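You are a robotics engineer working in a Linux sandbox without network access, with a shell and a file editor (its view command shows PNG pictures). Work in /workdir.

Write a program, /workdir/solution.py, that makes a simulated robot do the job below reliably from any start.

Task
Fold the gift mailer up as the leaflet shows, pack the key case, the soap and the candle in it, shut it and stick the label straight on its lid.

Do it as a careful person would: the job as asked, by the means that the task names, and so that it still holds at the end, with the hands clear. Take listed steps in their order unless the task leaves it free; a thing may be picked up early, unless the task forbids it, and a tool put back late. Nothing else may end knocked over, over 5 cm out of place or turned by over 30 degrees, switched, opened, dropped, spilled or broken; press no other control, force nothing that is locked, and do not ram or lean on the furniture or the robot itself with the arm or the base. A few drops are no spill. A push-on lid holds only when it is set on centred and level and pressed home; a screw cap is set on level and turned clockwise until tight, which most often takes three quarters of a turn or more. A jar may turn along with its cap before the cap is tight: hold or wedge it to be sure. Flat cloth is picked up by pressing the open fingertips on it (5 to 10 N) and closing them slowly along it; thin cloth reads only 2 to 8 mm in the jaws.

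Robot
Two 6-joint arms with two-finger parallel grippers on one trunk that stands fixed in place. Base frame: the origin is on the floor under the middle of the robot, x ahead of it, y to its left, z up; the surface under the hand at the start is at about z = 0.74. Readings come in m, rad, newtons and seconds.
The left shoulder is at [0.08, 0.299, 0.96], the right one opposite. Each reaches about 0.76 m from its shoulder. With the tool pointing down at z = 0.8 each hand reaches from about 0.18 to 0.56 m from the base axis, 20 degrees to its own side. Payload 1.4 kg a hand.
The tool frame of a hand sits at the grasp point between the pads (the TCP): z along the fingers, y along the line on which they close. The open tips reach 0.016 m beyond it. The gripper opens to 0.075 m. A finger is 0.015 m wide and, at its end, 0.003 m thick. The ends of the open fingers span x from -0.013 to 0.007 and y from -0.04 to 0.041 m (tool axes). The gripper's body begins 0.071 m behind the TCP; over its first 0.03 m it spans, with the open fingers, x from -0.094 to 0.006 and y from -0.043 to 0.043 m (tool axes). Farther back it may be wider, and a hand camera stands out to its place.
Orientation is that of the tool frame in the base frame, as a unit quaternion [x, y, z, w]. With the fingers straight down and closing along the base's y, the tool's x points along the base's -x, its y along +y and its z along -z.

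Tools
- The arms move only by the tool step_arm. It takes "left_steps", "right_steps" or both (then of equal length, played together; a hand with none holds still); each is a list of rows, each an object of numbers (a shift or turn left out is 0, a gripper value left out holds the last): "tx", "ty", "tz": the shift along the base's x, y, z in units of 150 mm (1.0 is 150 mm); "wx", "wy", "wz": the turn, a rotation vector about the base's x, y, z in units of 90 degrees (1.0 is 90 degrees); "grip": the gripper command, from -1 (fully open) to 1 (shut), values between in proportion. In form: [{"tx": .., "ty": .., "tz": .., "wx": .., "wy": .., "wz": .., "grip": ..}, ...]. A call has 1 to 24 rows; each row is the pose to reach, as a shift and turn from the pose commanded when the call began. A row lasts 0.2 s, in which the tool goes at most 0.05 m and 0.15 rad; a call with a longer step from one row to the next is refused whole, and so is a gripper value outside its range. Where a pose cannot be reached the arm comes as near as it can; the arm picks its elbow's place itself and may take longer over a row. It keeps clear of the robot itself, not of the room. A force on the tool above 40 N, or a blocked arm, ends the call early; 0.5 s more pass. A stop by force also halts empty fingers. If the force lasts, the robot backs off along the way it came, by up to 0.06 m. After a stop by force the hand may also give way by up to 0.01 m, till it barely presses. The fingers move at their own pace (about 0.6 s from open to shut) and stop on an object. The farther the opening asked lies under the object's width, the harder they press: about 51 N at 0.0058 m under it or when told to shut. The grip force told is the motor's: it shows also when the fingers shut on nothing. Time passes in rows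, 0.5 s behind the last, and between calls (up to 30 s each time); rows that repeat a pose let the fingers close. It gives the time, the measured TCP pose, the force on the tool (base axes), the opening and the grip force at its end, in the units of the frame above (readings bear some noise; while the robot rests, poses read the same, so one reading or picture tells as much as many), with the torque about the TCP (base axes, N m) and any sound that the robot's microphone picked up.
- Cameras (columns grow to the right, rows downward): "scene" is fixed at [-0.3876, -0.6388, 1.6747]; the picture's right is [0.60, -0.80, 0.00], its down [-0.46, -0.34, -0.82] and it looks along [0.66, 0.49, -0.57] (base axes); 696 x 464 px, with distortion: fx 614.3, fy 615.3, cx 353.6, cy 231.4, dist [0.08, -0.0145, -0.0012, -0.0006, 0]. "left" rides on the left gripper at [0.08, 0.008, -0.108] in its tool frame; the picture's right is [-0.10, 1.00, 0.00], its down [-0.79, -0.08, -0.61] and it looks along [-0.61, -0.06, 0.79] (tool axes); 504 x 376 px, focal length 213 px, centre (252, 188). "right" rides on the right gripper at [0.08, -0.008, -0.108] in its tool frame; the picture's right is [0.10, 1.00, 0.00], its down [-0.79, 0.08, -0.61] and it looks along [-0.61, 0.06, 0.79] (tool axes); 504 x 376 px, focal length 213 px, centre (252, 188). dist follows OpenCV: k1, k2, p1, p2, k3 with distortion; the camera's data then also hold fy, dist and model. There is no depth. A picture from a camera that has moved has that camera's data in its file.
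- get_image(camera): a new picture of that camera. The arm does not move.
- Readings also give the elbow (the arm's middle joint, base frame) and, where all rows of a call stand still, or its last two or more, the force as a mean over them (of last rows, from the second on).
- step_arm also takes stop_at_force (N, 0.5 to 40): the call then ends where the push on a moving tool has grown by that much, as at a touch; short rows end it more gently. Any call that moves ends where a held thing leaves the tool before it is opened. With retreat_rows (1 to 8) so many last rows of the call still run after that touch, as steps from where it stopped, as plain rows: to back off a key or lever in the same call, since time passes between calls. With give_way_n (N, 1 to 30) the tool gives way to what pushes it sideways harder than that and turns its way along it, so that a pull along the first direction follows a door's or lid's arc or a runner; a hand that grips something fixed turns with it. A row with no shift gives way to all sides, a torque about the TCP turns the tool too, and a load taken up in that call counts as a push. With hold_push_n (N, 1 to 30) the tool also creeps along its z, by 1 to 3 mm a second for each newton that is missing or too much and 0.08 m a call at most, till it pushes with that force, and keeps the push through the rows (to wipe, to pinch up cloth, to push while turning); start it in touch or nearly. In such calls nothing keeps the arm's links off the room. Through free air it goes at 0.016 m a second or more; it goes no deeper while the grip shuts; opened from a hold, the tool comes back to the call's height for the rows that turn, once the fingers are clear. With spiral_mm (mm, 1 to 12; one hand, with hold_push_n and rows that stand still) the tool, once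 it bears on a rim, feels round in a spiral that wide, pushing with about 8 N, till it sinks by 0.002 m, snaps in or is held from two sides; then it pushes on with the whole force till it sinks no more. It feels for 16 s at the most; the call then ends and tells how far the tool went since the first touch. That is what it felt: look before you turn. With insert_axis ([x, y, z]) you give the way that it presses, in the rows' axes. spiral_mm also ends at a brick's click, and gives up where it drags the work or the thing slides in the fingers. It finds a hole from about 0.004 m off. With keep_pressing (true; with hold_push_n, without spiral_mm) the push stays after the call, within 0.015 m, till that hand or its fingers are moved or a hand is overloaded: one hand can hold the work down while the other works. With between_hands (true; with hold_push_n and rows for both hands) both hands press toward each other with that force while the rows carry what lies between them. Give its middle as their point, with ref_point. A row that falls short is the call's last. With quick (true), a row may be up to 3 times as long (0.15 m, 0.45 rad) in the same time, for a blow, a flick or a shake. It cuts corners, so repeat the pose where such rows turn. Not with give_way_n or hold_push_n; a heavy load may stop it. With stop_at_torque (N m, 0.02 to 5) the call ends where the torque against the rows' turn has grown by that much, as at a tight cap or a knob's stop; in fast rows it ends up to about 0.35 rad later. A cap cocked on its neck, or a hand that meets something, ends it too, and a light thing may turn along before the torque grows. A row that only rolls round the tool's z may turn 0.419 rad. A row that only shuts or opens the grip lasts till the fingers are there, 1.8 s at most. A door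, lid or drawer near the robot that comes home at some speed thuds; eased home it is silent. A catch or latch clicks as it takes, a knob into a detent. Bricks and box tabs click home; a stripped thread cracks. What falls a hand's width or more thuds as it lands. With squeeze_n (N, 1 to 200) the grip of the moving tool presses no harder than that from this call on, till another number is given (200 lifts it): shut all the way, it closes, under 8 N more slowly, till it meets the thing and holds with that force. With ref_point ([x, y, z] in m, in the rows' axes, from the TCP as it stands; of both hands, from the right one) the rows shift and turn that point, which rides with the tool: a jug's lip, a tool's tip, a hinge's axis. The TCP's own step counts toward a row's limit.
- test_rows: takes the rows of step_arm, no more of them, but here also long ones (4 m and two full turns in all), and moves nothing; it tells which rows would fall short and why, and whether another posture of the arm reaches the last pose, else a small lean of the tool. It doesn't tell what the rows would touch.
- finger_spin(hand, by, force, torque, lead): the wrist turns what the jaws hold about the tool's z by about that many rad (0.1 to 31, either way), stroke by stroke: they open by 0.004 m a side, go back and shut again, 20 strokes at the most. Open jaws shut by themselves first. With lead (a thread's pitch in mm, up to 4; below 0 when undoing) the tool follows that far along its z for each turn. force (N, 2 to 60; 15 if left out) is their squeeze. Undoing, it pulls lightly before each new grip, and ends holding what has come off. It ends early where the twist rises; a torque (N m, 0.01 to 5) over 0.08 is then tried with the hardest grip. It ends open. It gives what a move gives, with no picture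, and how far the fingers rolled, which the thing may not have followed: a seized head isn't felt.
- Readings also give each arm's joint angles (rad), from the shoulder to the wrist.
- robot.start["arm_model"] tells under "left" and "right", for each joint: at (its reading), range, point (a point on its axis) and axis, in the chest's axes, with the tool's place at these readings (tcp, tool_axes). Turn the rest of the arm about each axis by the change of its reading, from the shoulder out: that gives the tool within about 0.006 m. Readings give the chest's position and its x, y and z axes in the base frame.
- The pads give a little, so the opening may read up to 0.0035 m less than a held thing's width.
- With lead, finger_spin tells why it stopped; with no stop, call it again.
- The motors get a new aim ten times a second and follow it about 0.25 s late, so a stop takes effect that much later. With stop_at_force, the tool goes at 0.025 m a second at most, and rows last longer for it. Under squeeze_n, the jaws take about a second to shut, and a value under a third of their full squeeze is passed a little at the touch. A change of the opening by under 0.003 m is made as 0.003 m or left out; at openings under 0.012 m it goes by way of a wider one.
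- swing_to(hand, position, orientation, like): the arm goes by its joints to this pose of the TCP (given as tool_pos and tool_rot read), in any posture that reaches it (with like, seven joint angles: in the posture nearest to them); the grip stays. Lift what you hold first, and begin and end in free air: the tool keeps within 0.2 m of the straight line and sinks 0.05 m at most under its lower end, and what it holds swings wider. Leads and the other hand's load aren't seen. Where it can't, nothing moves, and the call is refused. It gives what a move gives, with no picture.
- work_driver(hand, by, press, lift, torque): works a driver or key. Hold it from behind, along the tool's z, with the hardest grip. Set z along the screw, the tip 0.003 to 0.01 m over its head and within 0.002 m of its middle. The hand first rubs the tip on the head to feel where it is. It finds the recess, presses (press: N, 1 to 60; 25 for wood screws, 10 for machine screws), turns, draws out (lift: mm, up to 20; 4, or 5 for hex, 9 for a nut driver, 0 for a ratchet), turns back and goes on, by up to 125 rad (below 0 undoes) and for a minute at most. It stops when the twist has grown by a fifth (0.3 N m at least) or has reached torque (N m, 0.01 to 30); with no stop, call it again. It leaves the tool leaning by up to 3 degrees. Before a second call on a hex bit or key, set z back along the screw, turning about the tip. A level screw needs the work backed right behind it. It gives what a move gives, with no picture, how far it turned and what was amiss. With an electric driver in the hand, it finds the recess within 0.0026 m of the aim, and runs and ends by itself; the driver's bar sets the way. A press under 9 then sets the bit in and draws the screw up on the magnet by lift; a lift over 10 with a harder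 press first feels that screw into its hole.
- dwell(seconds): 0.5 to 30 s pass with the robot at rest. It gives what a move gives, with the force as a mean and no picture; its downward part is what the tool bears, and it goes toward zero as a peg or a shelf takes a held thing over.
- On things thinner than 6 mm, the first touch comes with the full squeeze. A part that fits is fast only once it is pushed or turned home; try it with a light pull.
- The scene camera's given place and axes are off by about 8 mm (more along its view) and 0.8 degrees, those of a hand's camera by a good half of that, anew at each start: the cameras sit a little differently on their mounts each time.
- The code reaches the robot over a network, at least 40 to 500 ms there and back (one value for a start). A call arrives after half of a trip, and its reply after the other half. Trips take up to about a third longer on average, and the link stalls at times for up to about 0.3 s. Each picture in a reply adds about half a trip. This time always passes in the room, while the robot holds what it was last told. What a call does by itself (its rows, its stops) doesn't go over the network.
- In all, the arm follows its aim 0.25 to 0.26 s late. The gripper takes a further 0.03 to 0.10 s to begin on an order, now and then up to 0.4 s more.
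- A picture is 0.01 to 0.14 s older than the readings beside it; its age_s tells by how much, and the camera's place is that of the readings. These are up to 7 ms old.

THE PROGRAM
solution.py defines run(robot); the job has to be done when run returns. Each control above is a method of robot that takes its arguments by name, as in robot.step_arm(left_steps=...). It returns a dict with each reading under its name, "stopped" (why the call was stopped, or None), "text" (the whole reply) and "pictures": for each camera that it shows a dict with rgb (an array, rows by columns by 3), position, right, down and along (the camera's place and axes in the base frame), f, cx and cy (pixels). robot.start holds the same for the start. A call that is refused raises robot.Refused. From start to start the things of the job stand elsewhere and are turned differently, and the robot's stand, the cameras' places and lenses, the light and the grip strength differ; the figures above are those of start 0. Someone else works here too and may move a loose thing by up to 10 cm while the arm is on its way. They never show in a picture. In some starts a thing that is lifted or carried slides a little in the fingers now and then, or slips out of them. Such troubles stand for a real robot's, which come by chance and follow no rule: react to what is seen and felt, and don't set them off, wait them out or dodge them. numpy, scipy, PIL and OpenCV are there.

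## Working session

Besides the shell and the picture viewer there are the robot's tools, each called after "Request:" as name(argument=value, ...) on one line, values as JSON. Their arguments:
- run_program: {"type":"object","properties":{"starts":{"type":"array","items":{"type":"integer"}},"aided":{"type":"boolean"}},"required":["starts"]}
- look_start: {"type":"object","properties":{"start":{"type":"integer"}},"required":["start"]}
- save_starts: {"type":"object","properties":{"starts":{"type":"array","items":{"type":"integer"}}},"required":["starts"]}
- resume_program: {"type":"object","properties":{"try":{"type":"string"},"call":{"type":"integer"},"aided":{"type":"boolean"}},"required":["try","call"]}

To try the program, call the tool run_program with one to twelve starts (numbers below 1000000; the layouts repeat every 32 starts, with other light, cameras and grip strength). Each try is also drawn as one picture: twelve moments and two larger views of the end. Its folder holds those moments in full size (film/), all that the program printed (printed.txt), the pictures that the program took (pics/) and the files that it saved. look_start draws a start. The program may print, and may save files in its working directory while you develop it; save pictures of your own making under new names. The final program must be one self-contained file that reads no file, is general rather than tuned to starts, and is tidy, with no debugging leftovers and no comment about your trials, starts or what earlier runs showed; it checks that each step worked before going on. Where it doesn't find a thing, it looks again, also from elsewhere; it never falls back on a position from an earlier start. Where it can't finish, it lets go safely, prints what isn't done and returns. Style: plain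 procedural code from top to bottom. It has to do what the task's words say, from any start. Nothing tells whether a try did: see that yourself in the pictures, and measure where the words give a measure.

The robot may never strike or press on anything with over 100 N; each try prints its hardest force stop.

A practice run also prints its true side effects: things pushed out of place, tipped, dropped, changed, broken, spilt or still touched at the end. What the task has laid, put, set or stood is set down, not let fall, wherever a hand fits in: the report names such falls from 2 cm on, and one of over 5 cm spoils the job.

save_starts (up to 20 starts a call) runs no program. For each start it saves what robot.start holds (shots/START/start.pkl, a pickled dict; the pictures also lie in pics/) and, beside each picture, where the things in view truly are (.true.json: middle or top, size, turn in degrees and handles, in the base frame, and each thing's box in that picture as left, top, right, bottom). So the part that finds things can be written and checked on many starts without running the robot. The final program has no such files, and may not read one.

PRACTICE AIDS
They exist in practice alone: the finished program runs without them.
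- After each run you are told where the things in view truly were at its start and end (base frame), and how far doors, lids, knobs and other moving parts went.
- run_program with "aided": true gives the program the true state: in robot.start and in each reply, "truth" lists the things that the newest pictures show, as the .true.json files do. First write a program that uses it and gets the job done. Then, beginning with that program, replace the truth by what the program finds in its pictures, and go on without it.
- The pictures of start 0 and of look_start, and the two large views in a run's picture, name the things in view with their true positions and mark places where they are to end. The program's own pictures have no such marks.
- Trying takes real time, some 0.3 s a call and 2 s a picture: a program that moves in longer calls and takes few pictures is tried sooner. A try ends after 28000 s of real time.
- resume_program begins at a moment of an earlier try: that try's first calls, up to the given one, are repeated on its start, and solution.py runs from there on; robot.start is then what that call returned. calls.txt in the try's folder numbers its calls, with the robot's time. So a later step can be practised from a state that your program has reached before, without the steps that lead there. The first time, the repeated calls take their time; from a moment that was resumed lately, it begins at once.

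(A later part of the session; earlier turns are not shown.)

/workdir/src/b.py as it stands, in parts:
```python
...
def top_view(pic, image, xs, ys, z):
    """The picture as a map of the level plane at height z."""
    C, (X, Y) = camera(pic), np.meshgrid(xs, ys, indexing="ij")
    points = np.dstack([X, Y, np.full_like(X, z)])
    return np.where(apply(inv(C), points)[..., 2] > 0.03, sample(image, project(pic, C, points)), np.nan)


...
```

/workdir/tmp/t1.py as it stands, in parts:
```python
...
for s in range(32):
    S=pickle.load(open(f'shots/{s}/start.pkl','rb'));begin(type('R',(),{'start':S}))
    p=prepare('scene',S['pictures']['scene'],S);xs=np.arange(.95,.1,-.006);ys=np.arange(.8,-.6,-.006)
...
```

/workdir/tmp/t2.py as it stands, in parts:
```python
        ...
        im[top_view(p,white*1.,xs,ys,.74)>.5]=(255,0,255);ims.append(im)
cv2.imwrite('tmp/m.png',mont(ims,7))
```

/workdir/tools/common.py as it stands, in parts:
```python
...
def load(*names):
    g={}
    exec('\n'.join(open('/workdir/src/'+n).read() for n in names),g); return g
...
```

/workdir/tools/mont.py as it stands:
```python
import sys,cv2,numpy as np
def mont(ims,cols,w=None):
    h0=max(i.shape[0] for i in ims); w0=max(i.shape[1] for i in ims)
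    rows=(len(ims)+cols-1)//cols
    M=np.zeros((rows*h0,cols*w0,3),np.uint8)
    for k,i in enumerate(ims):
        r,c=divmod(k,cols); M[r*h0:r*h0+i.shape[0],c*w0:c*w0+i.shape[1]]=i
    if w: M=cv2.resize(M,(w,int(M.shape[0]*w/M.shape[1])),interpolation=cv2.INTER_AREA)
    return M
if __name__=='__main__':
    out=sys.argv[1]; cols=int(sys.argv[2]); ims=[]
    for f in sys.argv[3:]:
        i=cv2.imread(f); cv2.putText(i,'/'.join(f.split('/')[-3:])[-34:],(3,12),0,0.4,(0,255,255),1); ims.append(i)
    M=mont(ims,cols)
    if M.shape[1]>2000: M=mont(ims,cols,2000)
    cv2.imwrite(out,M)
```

```bash
cd /workdir && cat src/dev.py src/p.py tools/b.sh tools/dry.py tools/body.py tools/common.py tools/m.sh tools/ck.py; cat tmp/r2.py
```

```text
# ---- development only
import pickle, copy, base64, zlib, warnings, time as _time; warnings.simplefilter("ignore")
LOG = []; DEV = {"tf": {}, "D": np.eye(4), "n0": 0}
np.set_printoptions(precision=1, suppress=True, linewidth=200)
TN = {"base": "", "front": " front wall", "back": " back wall", "lid": " lid", "tuck": " tuck flap"}
TC = {"base": (0, 0), "front": (0, -86), "back": (0, 86), "lid": (0, 170.3), "tuck": (0, 251)}
for _n, _s in (("left", -1), ("right", 1)):
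    for _a, _b, _c in (("back ear", "back ear", (107.6, 84.6)), ("front ear", "front ear", (107.6, -84.6)), ("inner", "inner wall", (197.85, 0)), ("wing", "lid wing", (102.2, 170)), ("outer", "outer wall", (122.9, 0)), ("top", "wall top", (160.9, 0))):
        TN[_n + " " + _a] = f" {_n} {_b}"; TC[_n + " " + _a] = (_c[0] * _s, _c[1])
def snap(): return copy.deepcopy(({k: v for k, v in state.items() if k not in ("robot", "now")}, belief, DEV))
class Spy:
    def __init__(self, robot): self.r = robot; self.start = robot.start; self.Refused = robot.Refused
    def __getattr__(self, name):
        def call(**k):
            r = getattr(self.r, name)(**k); LOG.append([name, dict(r), k.get("camera"), None])
            if r.get("stopped"): print("STOP", calls(), r["stopped"][:60])
            if "heard" in r["text"]: print("HEARD", calls(), r.get("heard"))
            if r.get("truth"): DEV["truth"] = r["truth"]; true_state()
            return r
        return call
def calls(): return DEV["n0"] + len(LOG)
_fit_box = fit_box
def fit_box(pic, start=None):
    before = snap(); share = _fit_box(pic, start)
    if LOG: LOG[-1][3] = (pic.get("fit"), share, before, pic.get("q"))
    if not share: print("NOFIT", calls())
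    return share
MARKS = {}
def mark(name):
    wait(0.5); MARKS[name] = (calls(), snap()); print("MARK", name, calls())
def save(): pickle.dump((LOG, MARKS, DEV["n0"]), open("log.pkl", "wb"))
def restore(robot):
    n, (st, b, d) = pickle.loads(zlib.decompress(base64.b64decode(SAVED)))
    state.update(st, robot=Spy(robot), now=robot.start); belief.update(b); DEV.update(d, n0=n)
def true_state():
    t = {k["name"]: k for k in DEV.get("truth", [])}; F = DEV["tf"]; seen = []
    for n in TN:
        k = t.get("gift mailer" + TN[n])
        if k and "now" in k: F[n] = k["now"]
        if k and (n == "base" or PANELS[n][0] in seen): seen.append(n)
    DEV["fresh"] = [n for n in TN if "gift mailer" + TN[n] in t]
    if len(seen) < 3: return None, F
    P = panel_poses(F)
    A = np.array([apply(P[n], [TC[n][0] / 1000, TC[n][1] / 1000, 0.0013]) for n in seen]); B = np.array([t["gift mailer" + TN[n]]["centre"] for n in seen])
    R = Rotation.align_vectors(B - B.mean(0), A - A.mean(0))[0].as_matrix()
    return DEV["D"] @ pose(B.mean(0) - R @ A.mean(0), R), F
def ab(n): return "".join(w[0] for w in n.split()) if " " in n else n[:2]
def tell(tag="", est=True):
    B, F = true_state(); b = bends()
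    d = "?" if B is None else "%.0f %.0f %.0f|%.0f %.0f %.0f" % (*(untwist(inv(box()) @ B) * np.repeat([1000, 57.3], 3)),)
    print(tag, "[%s]" % d, " ".join("%s=%.0f%s" % (ab(n), v, "/%.0f" % b[n] if est and abs(b[n] - v) > 3 else "") for n, v in F.items() if n in DEV["fresh"] and (abs(v) > 2.5 or abs(b[n]) > 4)))
def ang(*names):
    true_state(); print("<" + " ".join("%.0f" % DEV["tf"].get(n, 0) + "?" * (n not in DEV["fresh"]) for n in names) + ">", end=" ")
def brief(s, point=(1, 0, 16)):
    p = apply(inv(box()) @ where(s), np.array(point) * [1, s, 1] / 1000) * 1000
    print("(%.0f %.0f %.0f|%.0f %.0f %.0f)" % (*p, *(box()[:3, :3] @ force(s))), end=" ")
def align():
    DEV["D"] = np.eye(4); B = true_state()[0]
    if B is not None: DEV["D"] = on_table(box()[0, 3], box()[1, 3], yaw_of(box())) @ inv(on_table(B[0, 3], B[1, 3], yaw_of(B)))
def gt(name):
    k = {k["name"]: k for k in DEV.get("truth", [])}.get(name)
    if k is None: print("{?}", end=" "); return
    c = apply(DEV["D"], k["centre"]); B = true_state()[0]; t = c - tip(where(LEFT))
    print("{tip %.0f %.0f %.0f z%.0f tilt %s" % (*(1000 * t), 1000 * (c[2] - TABLE), k.get("tilt")), "" if B is None or np.linalg.norm(c - B[:3, 3]) > .1 else "box %.0f %.0f %.0f" % (*(1000 * apply(inv(B), c)[:2]), wrap(k["yaw"] - yaw_of(B), 180)), end="} ")
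def guarded(f):
    def run(robot):
        try: f(robot)
        except Exception as e:
            import traceback; print("FAILED", repr(e)[:150], [(k.name, k.lineno) for k in traceback.extract_tb(e.__traceback__)][1:5])
        finally: save()
    run.inner = f
    return run
def lt(tag, E):
    k = {k["name"]: k for k in DEV.get("truth", [])}.get("label")
    print(tag, k and (np.round(1000 * apply(inv(E) @ DEV["D"], k["centre"])), round(wrap(k["yaw"] + yaw_of(DEV["D"]) - yaw_of(E))), k["tilt"], k["foot_top_z"]), np.round(1000 * apply(inv(E), tip(where(RIGHT)))), np.round(force(RIGHT)))
@guarded
def run(robot):
    restore(robot)
    for n, v in (("lid", 89), ("tuck", 90), ("left wing", 90), ("right wing", 90), ("left top", 90)): expect_bend(n, v, 1)
    travel(LEFT, parked(LEFT)); travel(RIGHT, raised(aimed(RIGHT), 70), away(RIGHT)); find_box('scene', RIGHT); tell('closed')
    turn_box(); align(); mark("turned")
    stance = take_label(); mark("held")
    stick_label(*stance)
#!/bin/bash
# build solution.py for development: parts + dev + saved + probe
cd /workdir/src; cat a.py b.py c.py d.py $(ls e.py f.py g.py h.py 2>/dev/null) dev.py saved.py ${1:-p.py} > ../solution.py; cd ..; python3 -m py_compile solution.py && echo built
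import sys; sys.path.insert(0,'/workdir/tools')
import body, numpy as np, inspect, io, contextlib, pickle
from scipy.spatial.transform import Rotation as Rot
g={};exec(compile(open('/workdir/solution.py').read(),'solution.py','exec'),g);S=g['state'];out=[]
import os;BOX=float(os.environ.get('BOX',0));FING=os.environ.get('FING')
def now():
    r={'stopped':None,'text':'','truth':[],'time':0}
    for s,T in S['aim'].items():
        h=g['NAME'][s];r.update({h+'_tool_pos':T[:3,3],h+'_tool_rot':Rot.from_matrix(T[:3,:3]).as_quat(),h+'_opening':max(S['jaws'][s]/1000,0.002),h+'_wrist_force':np.zeros(3)})
    return r
def line(): return [f.lineno for f in inspect.stack() if f.filename=='solution.py' and f.function not in('play','move','go','travel','set_jaws','settle','feel_down')][0]
def play(paths,**o):
    S['heard']+='click'
    for s,p in paths.items():
        sl=[body.slack(s,T) for T,_ in p];k=int(np.argmin(sl))
        if sl[k]<0.08: out.append(f'line {line()} {s} slack {sl[k]:.2f} row {k+1}/{len(p)} {body.reach(s,p[k][0])}')
        for A,B in zip([S['aim'][s]]+[k[0] for k in p],[k[0] for k in p]):
            d,a=g['distance'](A,B)
            if d>0.05 or a>0.15: out.append(f'line {line()} LONG ROW {d:.3f} {a:.2f}');break
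    n=len(next(iter(paths.values())));best=(999,)
    for i in sorted({*range(0,n,3),n-1}):
        T={s:paths[s][i] if s in paths else (S['aim'][s],S['jaws'][s]) for s in(-1,1)}
        if np.linalg.norm(T[-1][0][:3,3]-T[1][0][:3,3])<0.33: best=min(best,body.vs_hand(*[body.cloud(s,g['true_tool'](s,g['inverse'](s,T[s][0])),round(T[s][1]/1000,2)) for s in T]))
    if BOX:
        body.belief.update(g['belief']);hit={}
        for s,p in paths.items():
            for T,o in p[::2]+p[-1:]:
                for k,v in body.vs_box(body.cloud(s,g['true_tool'](s,g['inverse'](s,T)),round(o/1000,2)),g['bends'](),BOX).items():
                    if k[:3]!='tip' and (k[:2] not in('f+','f-') or FING): hit[f'{s}{k}']=min(v,hit.get(f'{s}{k}',99))
        if hit: out.append(f'line {line()} '+' '.join(f'{k}={v:.0f}' for k,v in hit.items()))
    if best[0]<25: out.append(f'line {line()} hands {best}')
    for s,p in paths.items(): S['aim'][s],S['jaws'][s]=p[-1]
    S['now']=now()
class R:
    start=None;Refused=None
    def dwell(s,**k): return now()
    def swing_to(s,**k): return now()
g.update(play=play,Spy=lambda r:r)
g['see_gift']=lambda pic,name,c,span,floor=0:g['on_table'](*{'key case':(.653,.314,112),'soap':(.425,.365,13),'candle':(.485,.252,0)}[name])
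LAB=[float(v) for v in os.environ.get('LAB','0.29,-0.354,-105').split(',')];g['see_label']=lambda pic,L,span,*a:g['raised'](g['on_table'](*LAB),75) if span>100 else L
g['holds_gift']=lambda n:True
for n in 'lt gt picture fit_box fit_blank save look tell ang brief align'.split(): g[n]=lambda *a,**k:{'score':1}
g['find_box']=g['look']=g['fit_box']=g['fit_blank']=lambda *a:True
r0=g['restore']
def restore(robot): r0(robot); S['now']=now()
def begin(robot):
    S['robot']=robot;S['aim']={s:g['parked'](s) for s in(-1,1)};S['now']=now()
def survey(): g['expect_box'](g['on_table'](*map(float,sys.argv[1:4] or (.353,.012,-91))),1,1)
g.update(restore=restore,begin=begin,survey=survey)
g["true_state"]=lambda:(None,{});g["DEV"]["tf"]["tuck"]=120;g["ang"]=lambda *a:g["DEV"]["tf"].update(tuck=120)
try:
    with contextlib.redirect_stdout(io.StringIO()): g['run'].inner(R())
except Exception as e:
    import traceback;out.append('line %s %r'%([f.lineno for f in traceback.extract_tb(e.__traceback__) if f.filename=='solution.py' and f.name not in('play','move','go','travel','command_for','<listcomp>')][-1],e))
src=open('/workdir/solution.py').read().split('\n')
for o in out: print(o,'   |',src[int(o.split()[1])-1].strip()[:90])
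print('dry done')
import sys; sys.path.insert(0,'/workdir/tools')
from common import *
from scipy.spatial import ConvexHull, cKDTree
G=load('a.py','b.py','c.py'); globals().update({k:v for k,v in G.items() if not k.startswith('__')}); ik=inverse
def boxp(x,y,z): return np.array([(a,b,c) for a in x for b in y for c in z],float)
def cyl(a,b,r,n=12):
    a,b=np.array(a,float),np.array(b,float);d=(b-a)/np.linalg.norm(b-a);u=np.cross(d,[.3,.5,.8]);u/=np.linalg.norm(u);v=np.cross(d,u)
    return np.array([p+r*(np.cos(t)*u+np.sin(t)*v) for p in(a,b) for t in np.arange(n)*2*np.pi/n])
def hand_parts(opening):
    o=opening*500;P={}
    sec=[(16,-5,6,2.5,2.5),(3.5,-19,7,3,4),(-18,-36,6.5,4,10),(-32,-60,6,5,16),(-42,-94,6,6,19),(-58,-94,6,8,22)]
    for s in(1,-1):
        for i,(a,b) in enumerate(zip(sec,sec[1:])):
            P[f'finger{s}_{i}']=np.array([p for z,x0,x1,t0,t1 in(a,b) for p in((x0,s*o,z),(x1,s*o,z),(x0,s*(o+t0),z),(x1,s*(o+t1),z))])
    P['rail']=boxp((-94,6),(-43,43),(-58,-90));P['motor']=cyl((-44,0,-90),(-44,0,-145),29)
    P['wrist']=cyl((-44,0,-145),(-44,0,-195),30)
    P['stalk']=cyl((-20,0,-120),(85,0,-121),6);P['camera']=boxp((76,100),(-16,16),(-104,-130))
    return {k:v/1000 for k,v in P.items()}
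def arm_parts(hand,T,opening):
    P={k:apply(T,v) for k,v in hand_parts(opening).items()}
    q=ik(hand,T)
    if q is not None:
        _,J,A=forward(hand,q);w=apply(T,[-0.044,0,-0.1663])
        a5=A[4]*-hand;P['j5']=cyl(w+a5*0.03,w+a5*0.09,0.033);P['j4']=cyl(J[3]-A[3]*0.035,J[3]+A[3]*0.035,0.032);P['l4']=cyl(J[3],w+a5*0.05,0.024)
        up=np.cross(J[3]-J[2],A[3]);P['fore']=cyl(J[2]+(J[3]-J[2])*0.2+0.045*up/np.linalg.norm(up),J[3],0.03);P['upper']=cyl(J[1],J[2],0.034)
    return P
def draw(im,p,C,parts,col=(0,255,255),sc=1):
    for v in parts.values():
        if (apply(inv(C),v)[:,2]<0.02).any(): continue
        uv=G['project'](p,C,v)*sc+(sc-1)/2
        cv2.polylines(im,[cv2.convexHull((uv*8).astype(np.int32))],True,col,1,cv2.LINE_AA,3)
def surface(v,step):
    H=ConvexHull(v,qhull_options='QJ');out=[]
    for a,b,c in v[H.simplices]:
        n=int(max(np.linalg.norm(b-a),np.linalg.norm(c-a))/step)+1
        i,j=np.meshgrid(np.arange(n+1),np.arange(n+1));k=i+j<=n
        out.append(a+np.outer(i[k]/n,b-a)+np.outer(j[k]/n,c-a))
    out=np.vstack(out);return out[np.unique(np.round(out/step*1.3).astype(int),axis=0,return_index=True)[1]]
_c={};TILT=[np.eye(4)]
def cloud(hand,T,opening):
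    key=round(opening,3)
    if key not in _c:
        _c[key]={}
        for k,v in hand_parts(opening).items():
            n={'finger1':'f+','finger-1':'f-'}.get(k.split('_')[0],k)
            if k.endswith('_0'): n='tip'+n[1]
            _c[key][n]=np.vstack([_c[key].get(n,np.zeros((0,3))),surface(v,0.0015 if k.endswith('_0') else 0.003 if n[0]=='f' else 0.006)])
    out={k:apply(T,v) for k,v in _c[key].items()}
    for k,v in arm_parts(hand,T,opening).items():
        if k in('j5','j4','l4','fore'):
            a,b=v[:12],v[12:];out[k]=np.vstack([a+(b-a)*t for t in np.linspace(0,1,int(np.linalg.norm(b[0]-a[0])/0.01)+2)]+[a*0.5+a.mean(0)*0.5,b*0.5+b.mean(0)*0.5])
    return out
def poly_dist(xy,poly):
    a=np.array(poly)/1000;d=np.roll(a,-1,0)-a;r=xy[:,None]-a
    t=np.clip((r*d).sum(2)/(d*d).sum(1),0,1);D=np.linalg.norm(r-t[...,None]*d,axis=2).min(1)
    return np.where((d[:,0]*r[...,1]-d[:,1]*r[...,0]>=0).all(1),0,D)
def vs_box(cl,folds,limit=8):
    B=box();out={}
    names=np.concatenate([[k]*len(v) for k,v in cl.items()]);pts=np.vstack(list(cl.values()))
    for n,T in G['panel_poses'](folds).items():
        v=apply(inv(B@T),pts);k=np.abs(v[:,2]-0.0014)<limit/1000+0.002
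        if not k.any(): continue
        d=np.hypot(poly_dist(v[k,:2],G['PANELS'][n][2]),np.maximum(0,np.abs(v[k,2]-0.0014)-0.0013))*1000
        for part in set(names[k][d<limit]): out[f'{part}/{n}']=round(float(d[names[k]==part].min()),0)
    for k,v in cl.items():
        z=(v[:,2].min()-0.74)*1000
        if z<limit and not k.startswith('tip') and not(k[0]=='f' and k[1] in'+-' and z>2): out[k+'/table']=round(z)
    return out
def vs_hand(a,b):
    nb=np.concatenate([[k]*len(v) for k,v in b.items()]);t=cKDTree(np.vstack(list(b.values())));best=(999,'')
    for k,v in a.items():
        d,i=t.query(v,distance_upper_bound=0.08)
        if d.min()*1000<best[0]: best=(round(d.min()*1000),k+'/'+nb[i[d.argmin()]])
    return best
def reach(hand,T):
    q=ik(hand,T)
    if q is None: return 'UNREACH'
    m=np.minimum(q-G['Q_LOW'],G['Q_HIGH']-q);w=apply(T,[-0.044,0,-0.1663])
    return ('' if m.min()>0.12 else f'J{m.argmin()+1}:{m.min():.2f} ')+('' if q[2]>0.45 else f'straight{q[2]:.2f} ')+('' if w[0]>0.215 else f'wrist x={w[0]:.3f}')
def setbox(B): belief['x'][:48]=0; expect_box(B,1,1,False)
def rep(tag,folds,*hs,limit=6):
    cl=[cloud(s,T,o/1000) for s,T,o in hs];out=f'{tag}:'
    for (s,T,o),c in zip(hs,cl): out+=f' {NAME[s][0].upper()}[{reach(s,T)} '+' '.join(f'{k}={d:.0f}' for k,d in sorted(vs_box(c,folds,limit).items()))+']'
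    if len(cl)==2: out+=' gap %s %s'%vs_hand(*cl)
    print(out)
def sk(folds,*hs,views=((0,-89),(-90,0),(180,0)),S=1.1,w=520,h=400,c=None):
    B=box();ims=[];c=B[:3,3]+[0,0,0.1] if c is None else c
    for az,el in views:
        f=np.array([np.cos(np.radians(el))*np.cos(np.radians(az)),np.cos(np.radians(el))*np.sin(np.radians(az)),np.sin(np.radians(el))]);r=unit(np.cross(f,[0,0,1]));d=np.cross(f,r)
        U=lambda v:(np.c_[(v-c)@r,(v-c)@d]*1000*S+[w/2,h/2]);items=[]
        for n,T in panel_poses(folds).items():
            v=apply(B@T,np.c_[np.array(PANELS[n][2])/1000,np.full(len(PANELS[n][2]),0.0014)]);items.append((v,(190,190,90)))
        for s,T,o in hs: items+=[(k,(150,150,255) if s<0 else (150,230,150)) for k in arm_parts(s,T,o/1000).values()]
        im=np.full((h,w,3),255,'u1')
        if el==0: y=int(U(np.array([[0,0,.74]]))[0,1]);cv2.line(im,(0,y),(w,y),(0,120,200))
        for v,col in sorted(items,key=lambda k:-(k[0]@f).mean()):
            H=cv2.convexHull((U(v)*8).astype(np.int32));o=im.copy();cv2.fillPoly(o,[H],col,cv2.LINE_AA,3);im=cv2.addWeighted(o,.6,im,.4,0);cv2.polylines(im,[H],True,(60,60,60),1,cv2.LINE_AA,3)
        ims.append(im)
    return ims
def lowest(s,T,o=0): return min(v[:,2].min() for k,v in arm_parts(s,T,o/1000).items())*1000-740
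import sys,pickle,json,glob,os
sys.path.insert(0,'/workdir/tools')
from mont import mont
def load(*names):
    g={}
    exec('\n'.join(open('/workdir/src/'+n).read() for n in names),g); return g
import numpy as np
np.set_printoptions(precision=2,suppress=True,linewidth=170)
CEN={'':(0,0),' inside':(0,4),' back wall':(0,86),' front wall':(0,-86),' lid':(0,170.3),' tuck flap':(0,251)}
for s,n in((-1,' left'),(1,' right')):
    CEN.update({n+' back ear':(107.6*s,84.6),n+' front ear':(107.6*s,-84.6),n+' inner wall':(197.85*s,0),n+' lid wing':(102.2*s,170),n+' outer wall':(122.9*s,0),n+' wall top':(160.9*s,0)})
def true_flat(things):
    A=[];B=[]
    for t in things:
        k=t['name'][11:]
        if t['name'].startswith('gift mailer') and k in CEN: A.append(np.array(CEN[k])/1000);B.append(t.get('centre',t.get('top'))[:2])
    A=np.array(A);B=np.array(B);a=A-A.mean(0);b=B-B.mean(0)
    y=np.arctan2((a[:,0]*b[:,1]-a[:,1]*b[:,0]).sum(),(a*b).sum())
    R=np.array([[np.cos(y),-np.sin(y),0],[np.sin(y),np.cos(y),0],[0,0,1]]);M=np.eye(4);M[:3,:3]=R;M[:2,3]=B.mean(0)-R[:2,:2]@A.mean(0);M[2,3]=0.74
    return M
def start_truth(s): return json.load(open(f'/workdir/shots/{s}/pics/000_scene.true.json'))['things']
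import cv2
def scatter(x,y,c=None,w=270,h=140,line=False,title=''):
    im=np.full((h,w,3),255,'u1');x=np.array(x,float);y=np.array(y,float)
    x0,x1,y0,y1=x.min(),x.max()+1e-9,y.min(),y.max()+1e-9
    X=lambda v:int(40+(v-x0)/(x1-x0)*(w-48));Y=lambda v:int(h-16-(v-y0)/(y1-y0)*(h-24))
    if x0<0<x1: cv2.line(im,(X(0),0),(X(0),h),(200,200,200))
    if y0<0<y1: cv2.line(im,(0,Y(0)),(w,Y(0)),(200,200,200))
    col={'r':(0,0,255),'b':(255,0,0),'g':(0,160,0),'k':(0,0,0)}
    for i in range(len(x)): cv2.circle(im,(X(x[i]),Y(y[i])),2,col[c[i]] if c else (0,0,0),-1)
    for t,p in((f'{y1:.2f}',(0,12)),(f'{y0:.2f}',(0,h-16)),(f'{x0:.2f}',(36,h-3)),(f'{x1:.2f}',(w-40,h-3)),(title,(w//2-30,h-3))): cv2.putText(im,t,p,0,0.35,(0,0,0))
    cv2.rectangle(im,(0,0),(w-1,h-1),(128,128,128));return im
#!/bin/bash
# montage of the last run's pictures: m.sh cols scale [idx...]
cd /workdir; r=$(ls runs | tail -1); c=$1; s=$2; shift 2; python3 tools/pics.py $r $c $s - "$@"
import sys,pickle,base64,zlib,glob
run=glob.glob(f'/workdir/runs/{sys.argv[1]}*')[0];L,M,_=pickle.load(open(run+'/log.pkl','rb'))
open('/workdir/src/saved.py','w').write('SAVED = %r\n'%base64.b64encode(zlib.compress(pickle.dumps(M[sys.argv[2]]))).decode());print(run.split('/')[-1],'call',M[sys.argv[2]][0])
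import sys,time; sys.path.insert(0,'/workdir/tools')
from common import *
g=load('a.py','b.py','c.py','d.py','e.py','f.py','g.py','h.py');globals().update({k:v for k,v in g.items() if not k.startswith('__')})
TH=pickle.load(open('tmp/TH.pkl','rb'))
FOOT=[.64,.68,.76,.73,.68,.735,.66,.73,.70,.72,.73,.80,.78,.78,.78,.645,.735,.80,.735,.71,.755,.66,.715,.70,.78,.645,.765,.76,.765,.765,.665,.785]
for s in range(32):
    t=TH[s];B=true_flat(list(t.values()));expect_box(B,1,1);state['label']=pose(t['label']['centre'],rot(EZ,t['label']['yaw']));state['leaflet']=FOOT[s]
    state['table edge']=apply(box(), RIM[:, :3] * (1, 1, 0))[:, 0].min();o='%2d %.2f %.2f %4.0f:'%(s,*B[:2,3],yaw_of(B));t0=time.time()
    for k in range(12):
        if off_goal(spot(box()), np.exp(1j * np.radians(yaw_of(box()))), 0) == 0: break
        try: r=next_stroke()
        except Trouble as e: o+=' STUCK';break
        expect_box(on_table(r[5].real,r[5].imag,np.degrees(np.angle(r[6]))),1,1);o+=' %s%.0f'%('LR'[int(r[0].real>0)],np.degrees(r[4].real))
    print(o,'-> %.2f %.2f %.0f'%(*box()[:2,3],yaw_of(box())),'%.1fs'%(time.time()-t0))
```

```bash
cd /workdir && python3 tmp/r2.py && python3 - <<'E'
import sys; sys.path.insert(0,'tools')
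from common import *
TH=pickle.load(open('tmp/TH.pkl','rb'))
for s in range(32):
    t=TH[s]
    print(s,' | '.join('%s %.2f %.2f %4.0f'%(n[:3],*t[n].get('centre',t[n].get('top'))[:2],t[n]['yaw']) if n in t else n[:3]+' ?' for n in('soap','key case','candle','label')))
print([k for k in TH[0] if not k.startswith('gift mailer')])
E
```

```text
 0 0.32 0.07  -92: -> 0.32 0.07 -92 0.0s
 1 0.48 0.04  119: L50 R10 L90 -> 0.34 -0.01 -91 0.8s
 2 0.47 -0.01 -172: R20 L60 -> 0.36 -0.08 -92 0.3s
 3 0.37 -0.02  -97: -> 0.37 -0.02 -97 0.0s
 4 0.38 0.09  -72: R-20 -> 0.36 0.09 -92 0.0s
 5 0.41 -0.12  -89: -> 0.41 -0.12 -89 0.0s
 6 0.35 0.10 -125: R30 -> 0.35 0.10 -95 0.0s
 7 0.42 0.04  -83: -> 0.42 0.04 -83 0.0s
 8 0.48 0.20   95: L-50 R-30 L-20 R-85 -> 0.34 0.09 -90 1.4s
 9 0.35 0.01  -92: -> 0.35 0.01 -92 0.0s
10 0.36 -0.03  -71: L-20 -> 0.37 -0.06 -91 0.0s
11 0.46 0.03 -104: L20 -> 0.39 0.03 -84 0.0s
12 0.52 0.06   56: R-40 L-30 R-75 -> 0.37 0.09 -89 0.8s
13 0.39 -0.00  -65: L-25 -> 0.39 -0.00 -90 0.0s
14 0.40 -0.05 -108: L20 -> 0.38 -0.04 -88 0.0s
15 0.36 0.11 -122: L10 L20 -> 0.33 0.09 -92 0.2s
16 0.46 -0.10   30: L-45 R-75 -> 0.34 0.06 -90 0.2s
17 0.47 0.06 -139: R20 L30 -> 0.39 0.08 -89 0.2s
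18 0.46 -0.09  -44: L10 R-55 -> 0.38 0.05 -89 0.1s
19 0.36 0.07 -133: L40 -> 0.34 0.02 -93 0.0s
20 0.40 -0.00 -112: L20 -> 0.39 -0.03 -92 0.0s
21 0.35 -0.01  -85: -> 0.35 -0.01 -85 0.0s
22 0.42 -0.12  -84: -> 0.42 -0.12 -84 0.0s
23 0.38 0.06 -115: L25 -> 0.35 0.06 -90 0.0s
24 0.47 -0.06  -67: L30 R-20 R-35 -> 0.39 0.06 -92 0.5s
25 0.39 0.06 -148: L15 L20 R25 -> 0.34 0.08 -88 0.4s
26 0.46 -0.05  -14: R-75 -> 0.40 0.03 -89 0.0s
27 0.41 -0.04 -107: L15 -> 0.38 -0.04 -92 0.0s
28 0.44 0.14 -144: R-15 L70 -> 0.37 0.05 -89 0.1s
29 0.50 -0.00   41: L20 L-10 R-35 L-40 R-60 -> 0.38 0.10 -84 2.5s
30 0.32 0.02 -120: R10 L20 -> 0.34 0.01 -90 0.2s
31 0.45 0.07  -78: R-15 -> 0.40 0.06 -93 0.0s
0 soa 0.47 0.30 -167 | key 0.40 0.43 -178 | can 0.58 0.41 -177 | lab 0.50 -0.34  -56
1 soa 0.30 0.35 -180 | key 0.29 0.49  -33 | can 0.41 0.37  -90 | lab 0.29 -0.33 -112
2 soa 0.37 0.24  -67 | key 0.65 0.22   25 | can 0.55 0.29  170 | lab 0.56 -0.40 -117
3 soa 0.57 0.21   38 | key 0.59 0.30   -3 | can 0.60 0.42   88 | lab 0.49 -0.40  -60
4 soa 0.61 0.40   32 | key 0.45 0.41    5 | can 0.33 0.46  157 | lab 0.50 -0.23 -118
5 soa 0.56 0.19  -46 | key 0.34 0.24   83 | can 0.44 0.40  160 | lab 0.50 -0.41  -96
6 soa 0.60 0.38   -8 | key 0.26 0.30   90 | can 0.32 0.43  -84 | lab 0.28 -0.25 -116
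7 soa 0.42 0.38   59 | key 0.41 0.52  -42 | can 0.67 0.26   16 | lab 0.39 -0.26 -114
8 soa 0.33 0.37  135 | key 0.34 0.47 -170 | can 0.48 0.53 -120 | lab 0.43 -0.27 -112
9 soa 0.42 0.36   13 | key 0.65 0.31  112 | can 0.48 0.25  -59 | lab 0.29 -0.35 -105
10 soa 0.41 0.25  176 | key 0.43 0.37  158 | can 0.52 0.26    3 | lab 0.45 -0.39 -102
11 soa 0.41 0.41   95 | key 0.62 0.37  164 | can 0.48 0.35  -18 | lab 0.56 -0.34 -123
12 soa 0.56 0.44   36 | key 0.41 0.34   39 | can 0.64 0.35 -111 | lab 0.51 -0.32 -113
13 soa 0.64 0.35 -138 | key 0.41 0.33    5 | can 0.59 0.24   72 | lab 0.40 -0.33 -115
14 soa 0.33 0.28  174 | key 0.52 0.32  -33 | can 0.57 0.10  165 | lab 0.49 -0.33  -66
15 soa 0.35 0.35   12 | key 0.29 0.47  132 | can 0.54 0.34 -167 | lab 0.46 -0.25 -119
16 soa 0.60 0.34  111 | key 0.40 0.37   85 | can 0.45 0.26  -54 | lab 0.38 -0.35  -90
17 soa 0.44 0.38   22 | key 0.52 0.27   30 | can 0.41 0.27    1 | lab 0.45 -0.34  -95
18 soa 0.40 0.20 -121 | key 0.53 0.19  -87 | can 0.41 0.32  171 | lab 0.52 -0.44  -88
19 soa 0.30 0.29 -121 | key 0.30 0.40   79 | can 0.56 0.30  -82 | lab 0.45 -0.27  -59
20 soa 0.57 0.22 -123 | key 0.64 0.33   51 | can 0.35 0.31 -173 | lab 0.38 -0.39 -112
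21 soa 0.50 0.26 -178 | key 0.29 0.32   12 | can 0.39 0.45   45 | lab 0.47 -0.34  -76
22 soa 0.31 0.28  -88 | key 0.31 0.15 -135 | can 0.45 0.22  -50 | lab 0.45 -0.43  -99
23 soa 0.45 0.46  143 | key 0.34 0.36 -119 | can 0.52 0.32   93 | lab 0.42 -0.25  -74
24 soa 0.36 0.45   96 | key 0.35 0.30   34 | can 0.53 0.27  109 | lab 0.37 -0.36  -61
25 soa 0.49 0.50   45 | key 0.42 0.37 -119 | can 0.51 0.27   72 | lab 0.27 -0.26  -89
26 soa 0.58 0.39  147 | key 0.60 0.23  132 | can 0.45 0.36   86 | lab 0.46 -0.41  -86
27 soa 0.57 0.24   46 | key 0.53 0.40  -76 | can 0.35 0.19  -71 | lab 0.54 -0.37  -94
28 soa 0.50 0.33   15 | key 0.34 0.36   76 | can 0.57 0.45   62 | lab 0.41 -0.32 -129
29 soa 0.50 0.46  -49 | key 0.37 0.43   22 | can 0.62 0.30 -127 | lab 0.47 -0.27  -57
30 soa 0.55 0.28   20 | key 0.25 0.21   93 | can 0.53 0.13    9 | lab 0.43 -0.41  -87
31 soa 0.51 0.42 -156 | key 0.40 0.37   56 | can 0.66 0.35 -163 | lab 0.54 -0.32  -53
['key case', 'soap', 'candle', 'label']
```

View /workdir/start0/pics/000_scene.png

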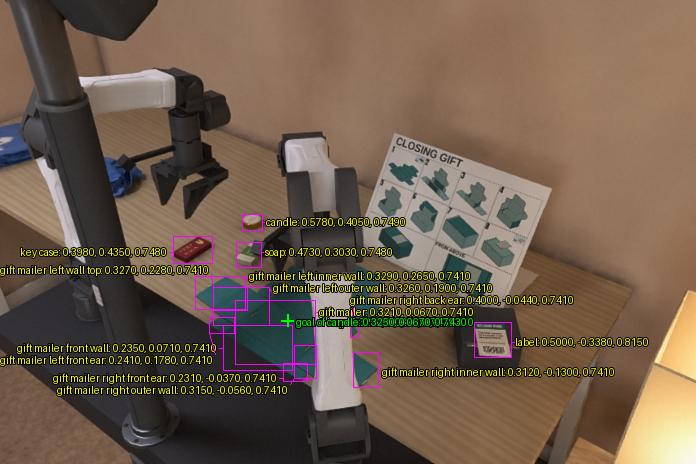

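```bash
cd /workdir && cat > tmp/cl.py <<'E'
import sys; sys.path.insert(0,'/workdir/tools')
from common import *
g=load('a.py','b.py');globals().update({k:v for k,v in g.items() if not k.startswith('__')})
ims=[]
for s in range(32):
    st=pickle.load(open(f'shots/{s}/start.pkl','rb'));p=dict(st['pictures']['scene'],source='scene')
    xs=np.arange(0.85,0.15,-0.005);ys=np.arange(0.95,0.25,-0.005)
    im=np.dstack([np.nan_to_num(top_view(p,p['rgb'][...,c].astype(np.float32),xs,ys,0.74)) for c in (2,1,0)]).astype('u1').copy()
    cv2.rectangle(im,(int((0.95-0.61)/0.005),int((0.85-0.6)/0.005)),(int((0.95-0.39)/0.005),int((0.85-0.3)/0.005)),(0,255,0),1)
    cv2.putText(im,str(s),(2,12),0,0.4,(255,255,255));ims.append(im)
cv2.imwrite('tmp/m.png',np.vstack([np.hstack(ims[i:i+8]) for i in range(0,32,8)]))
E
python3 tmp/cl.py
```

```text
(no output)
```

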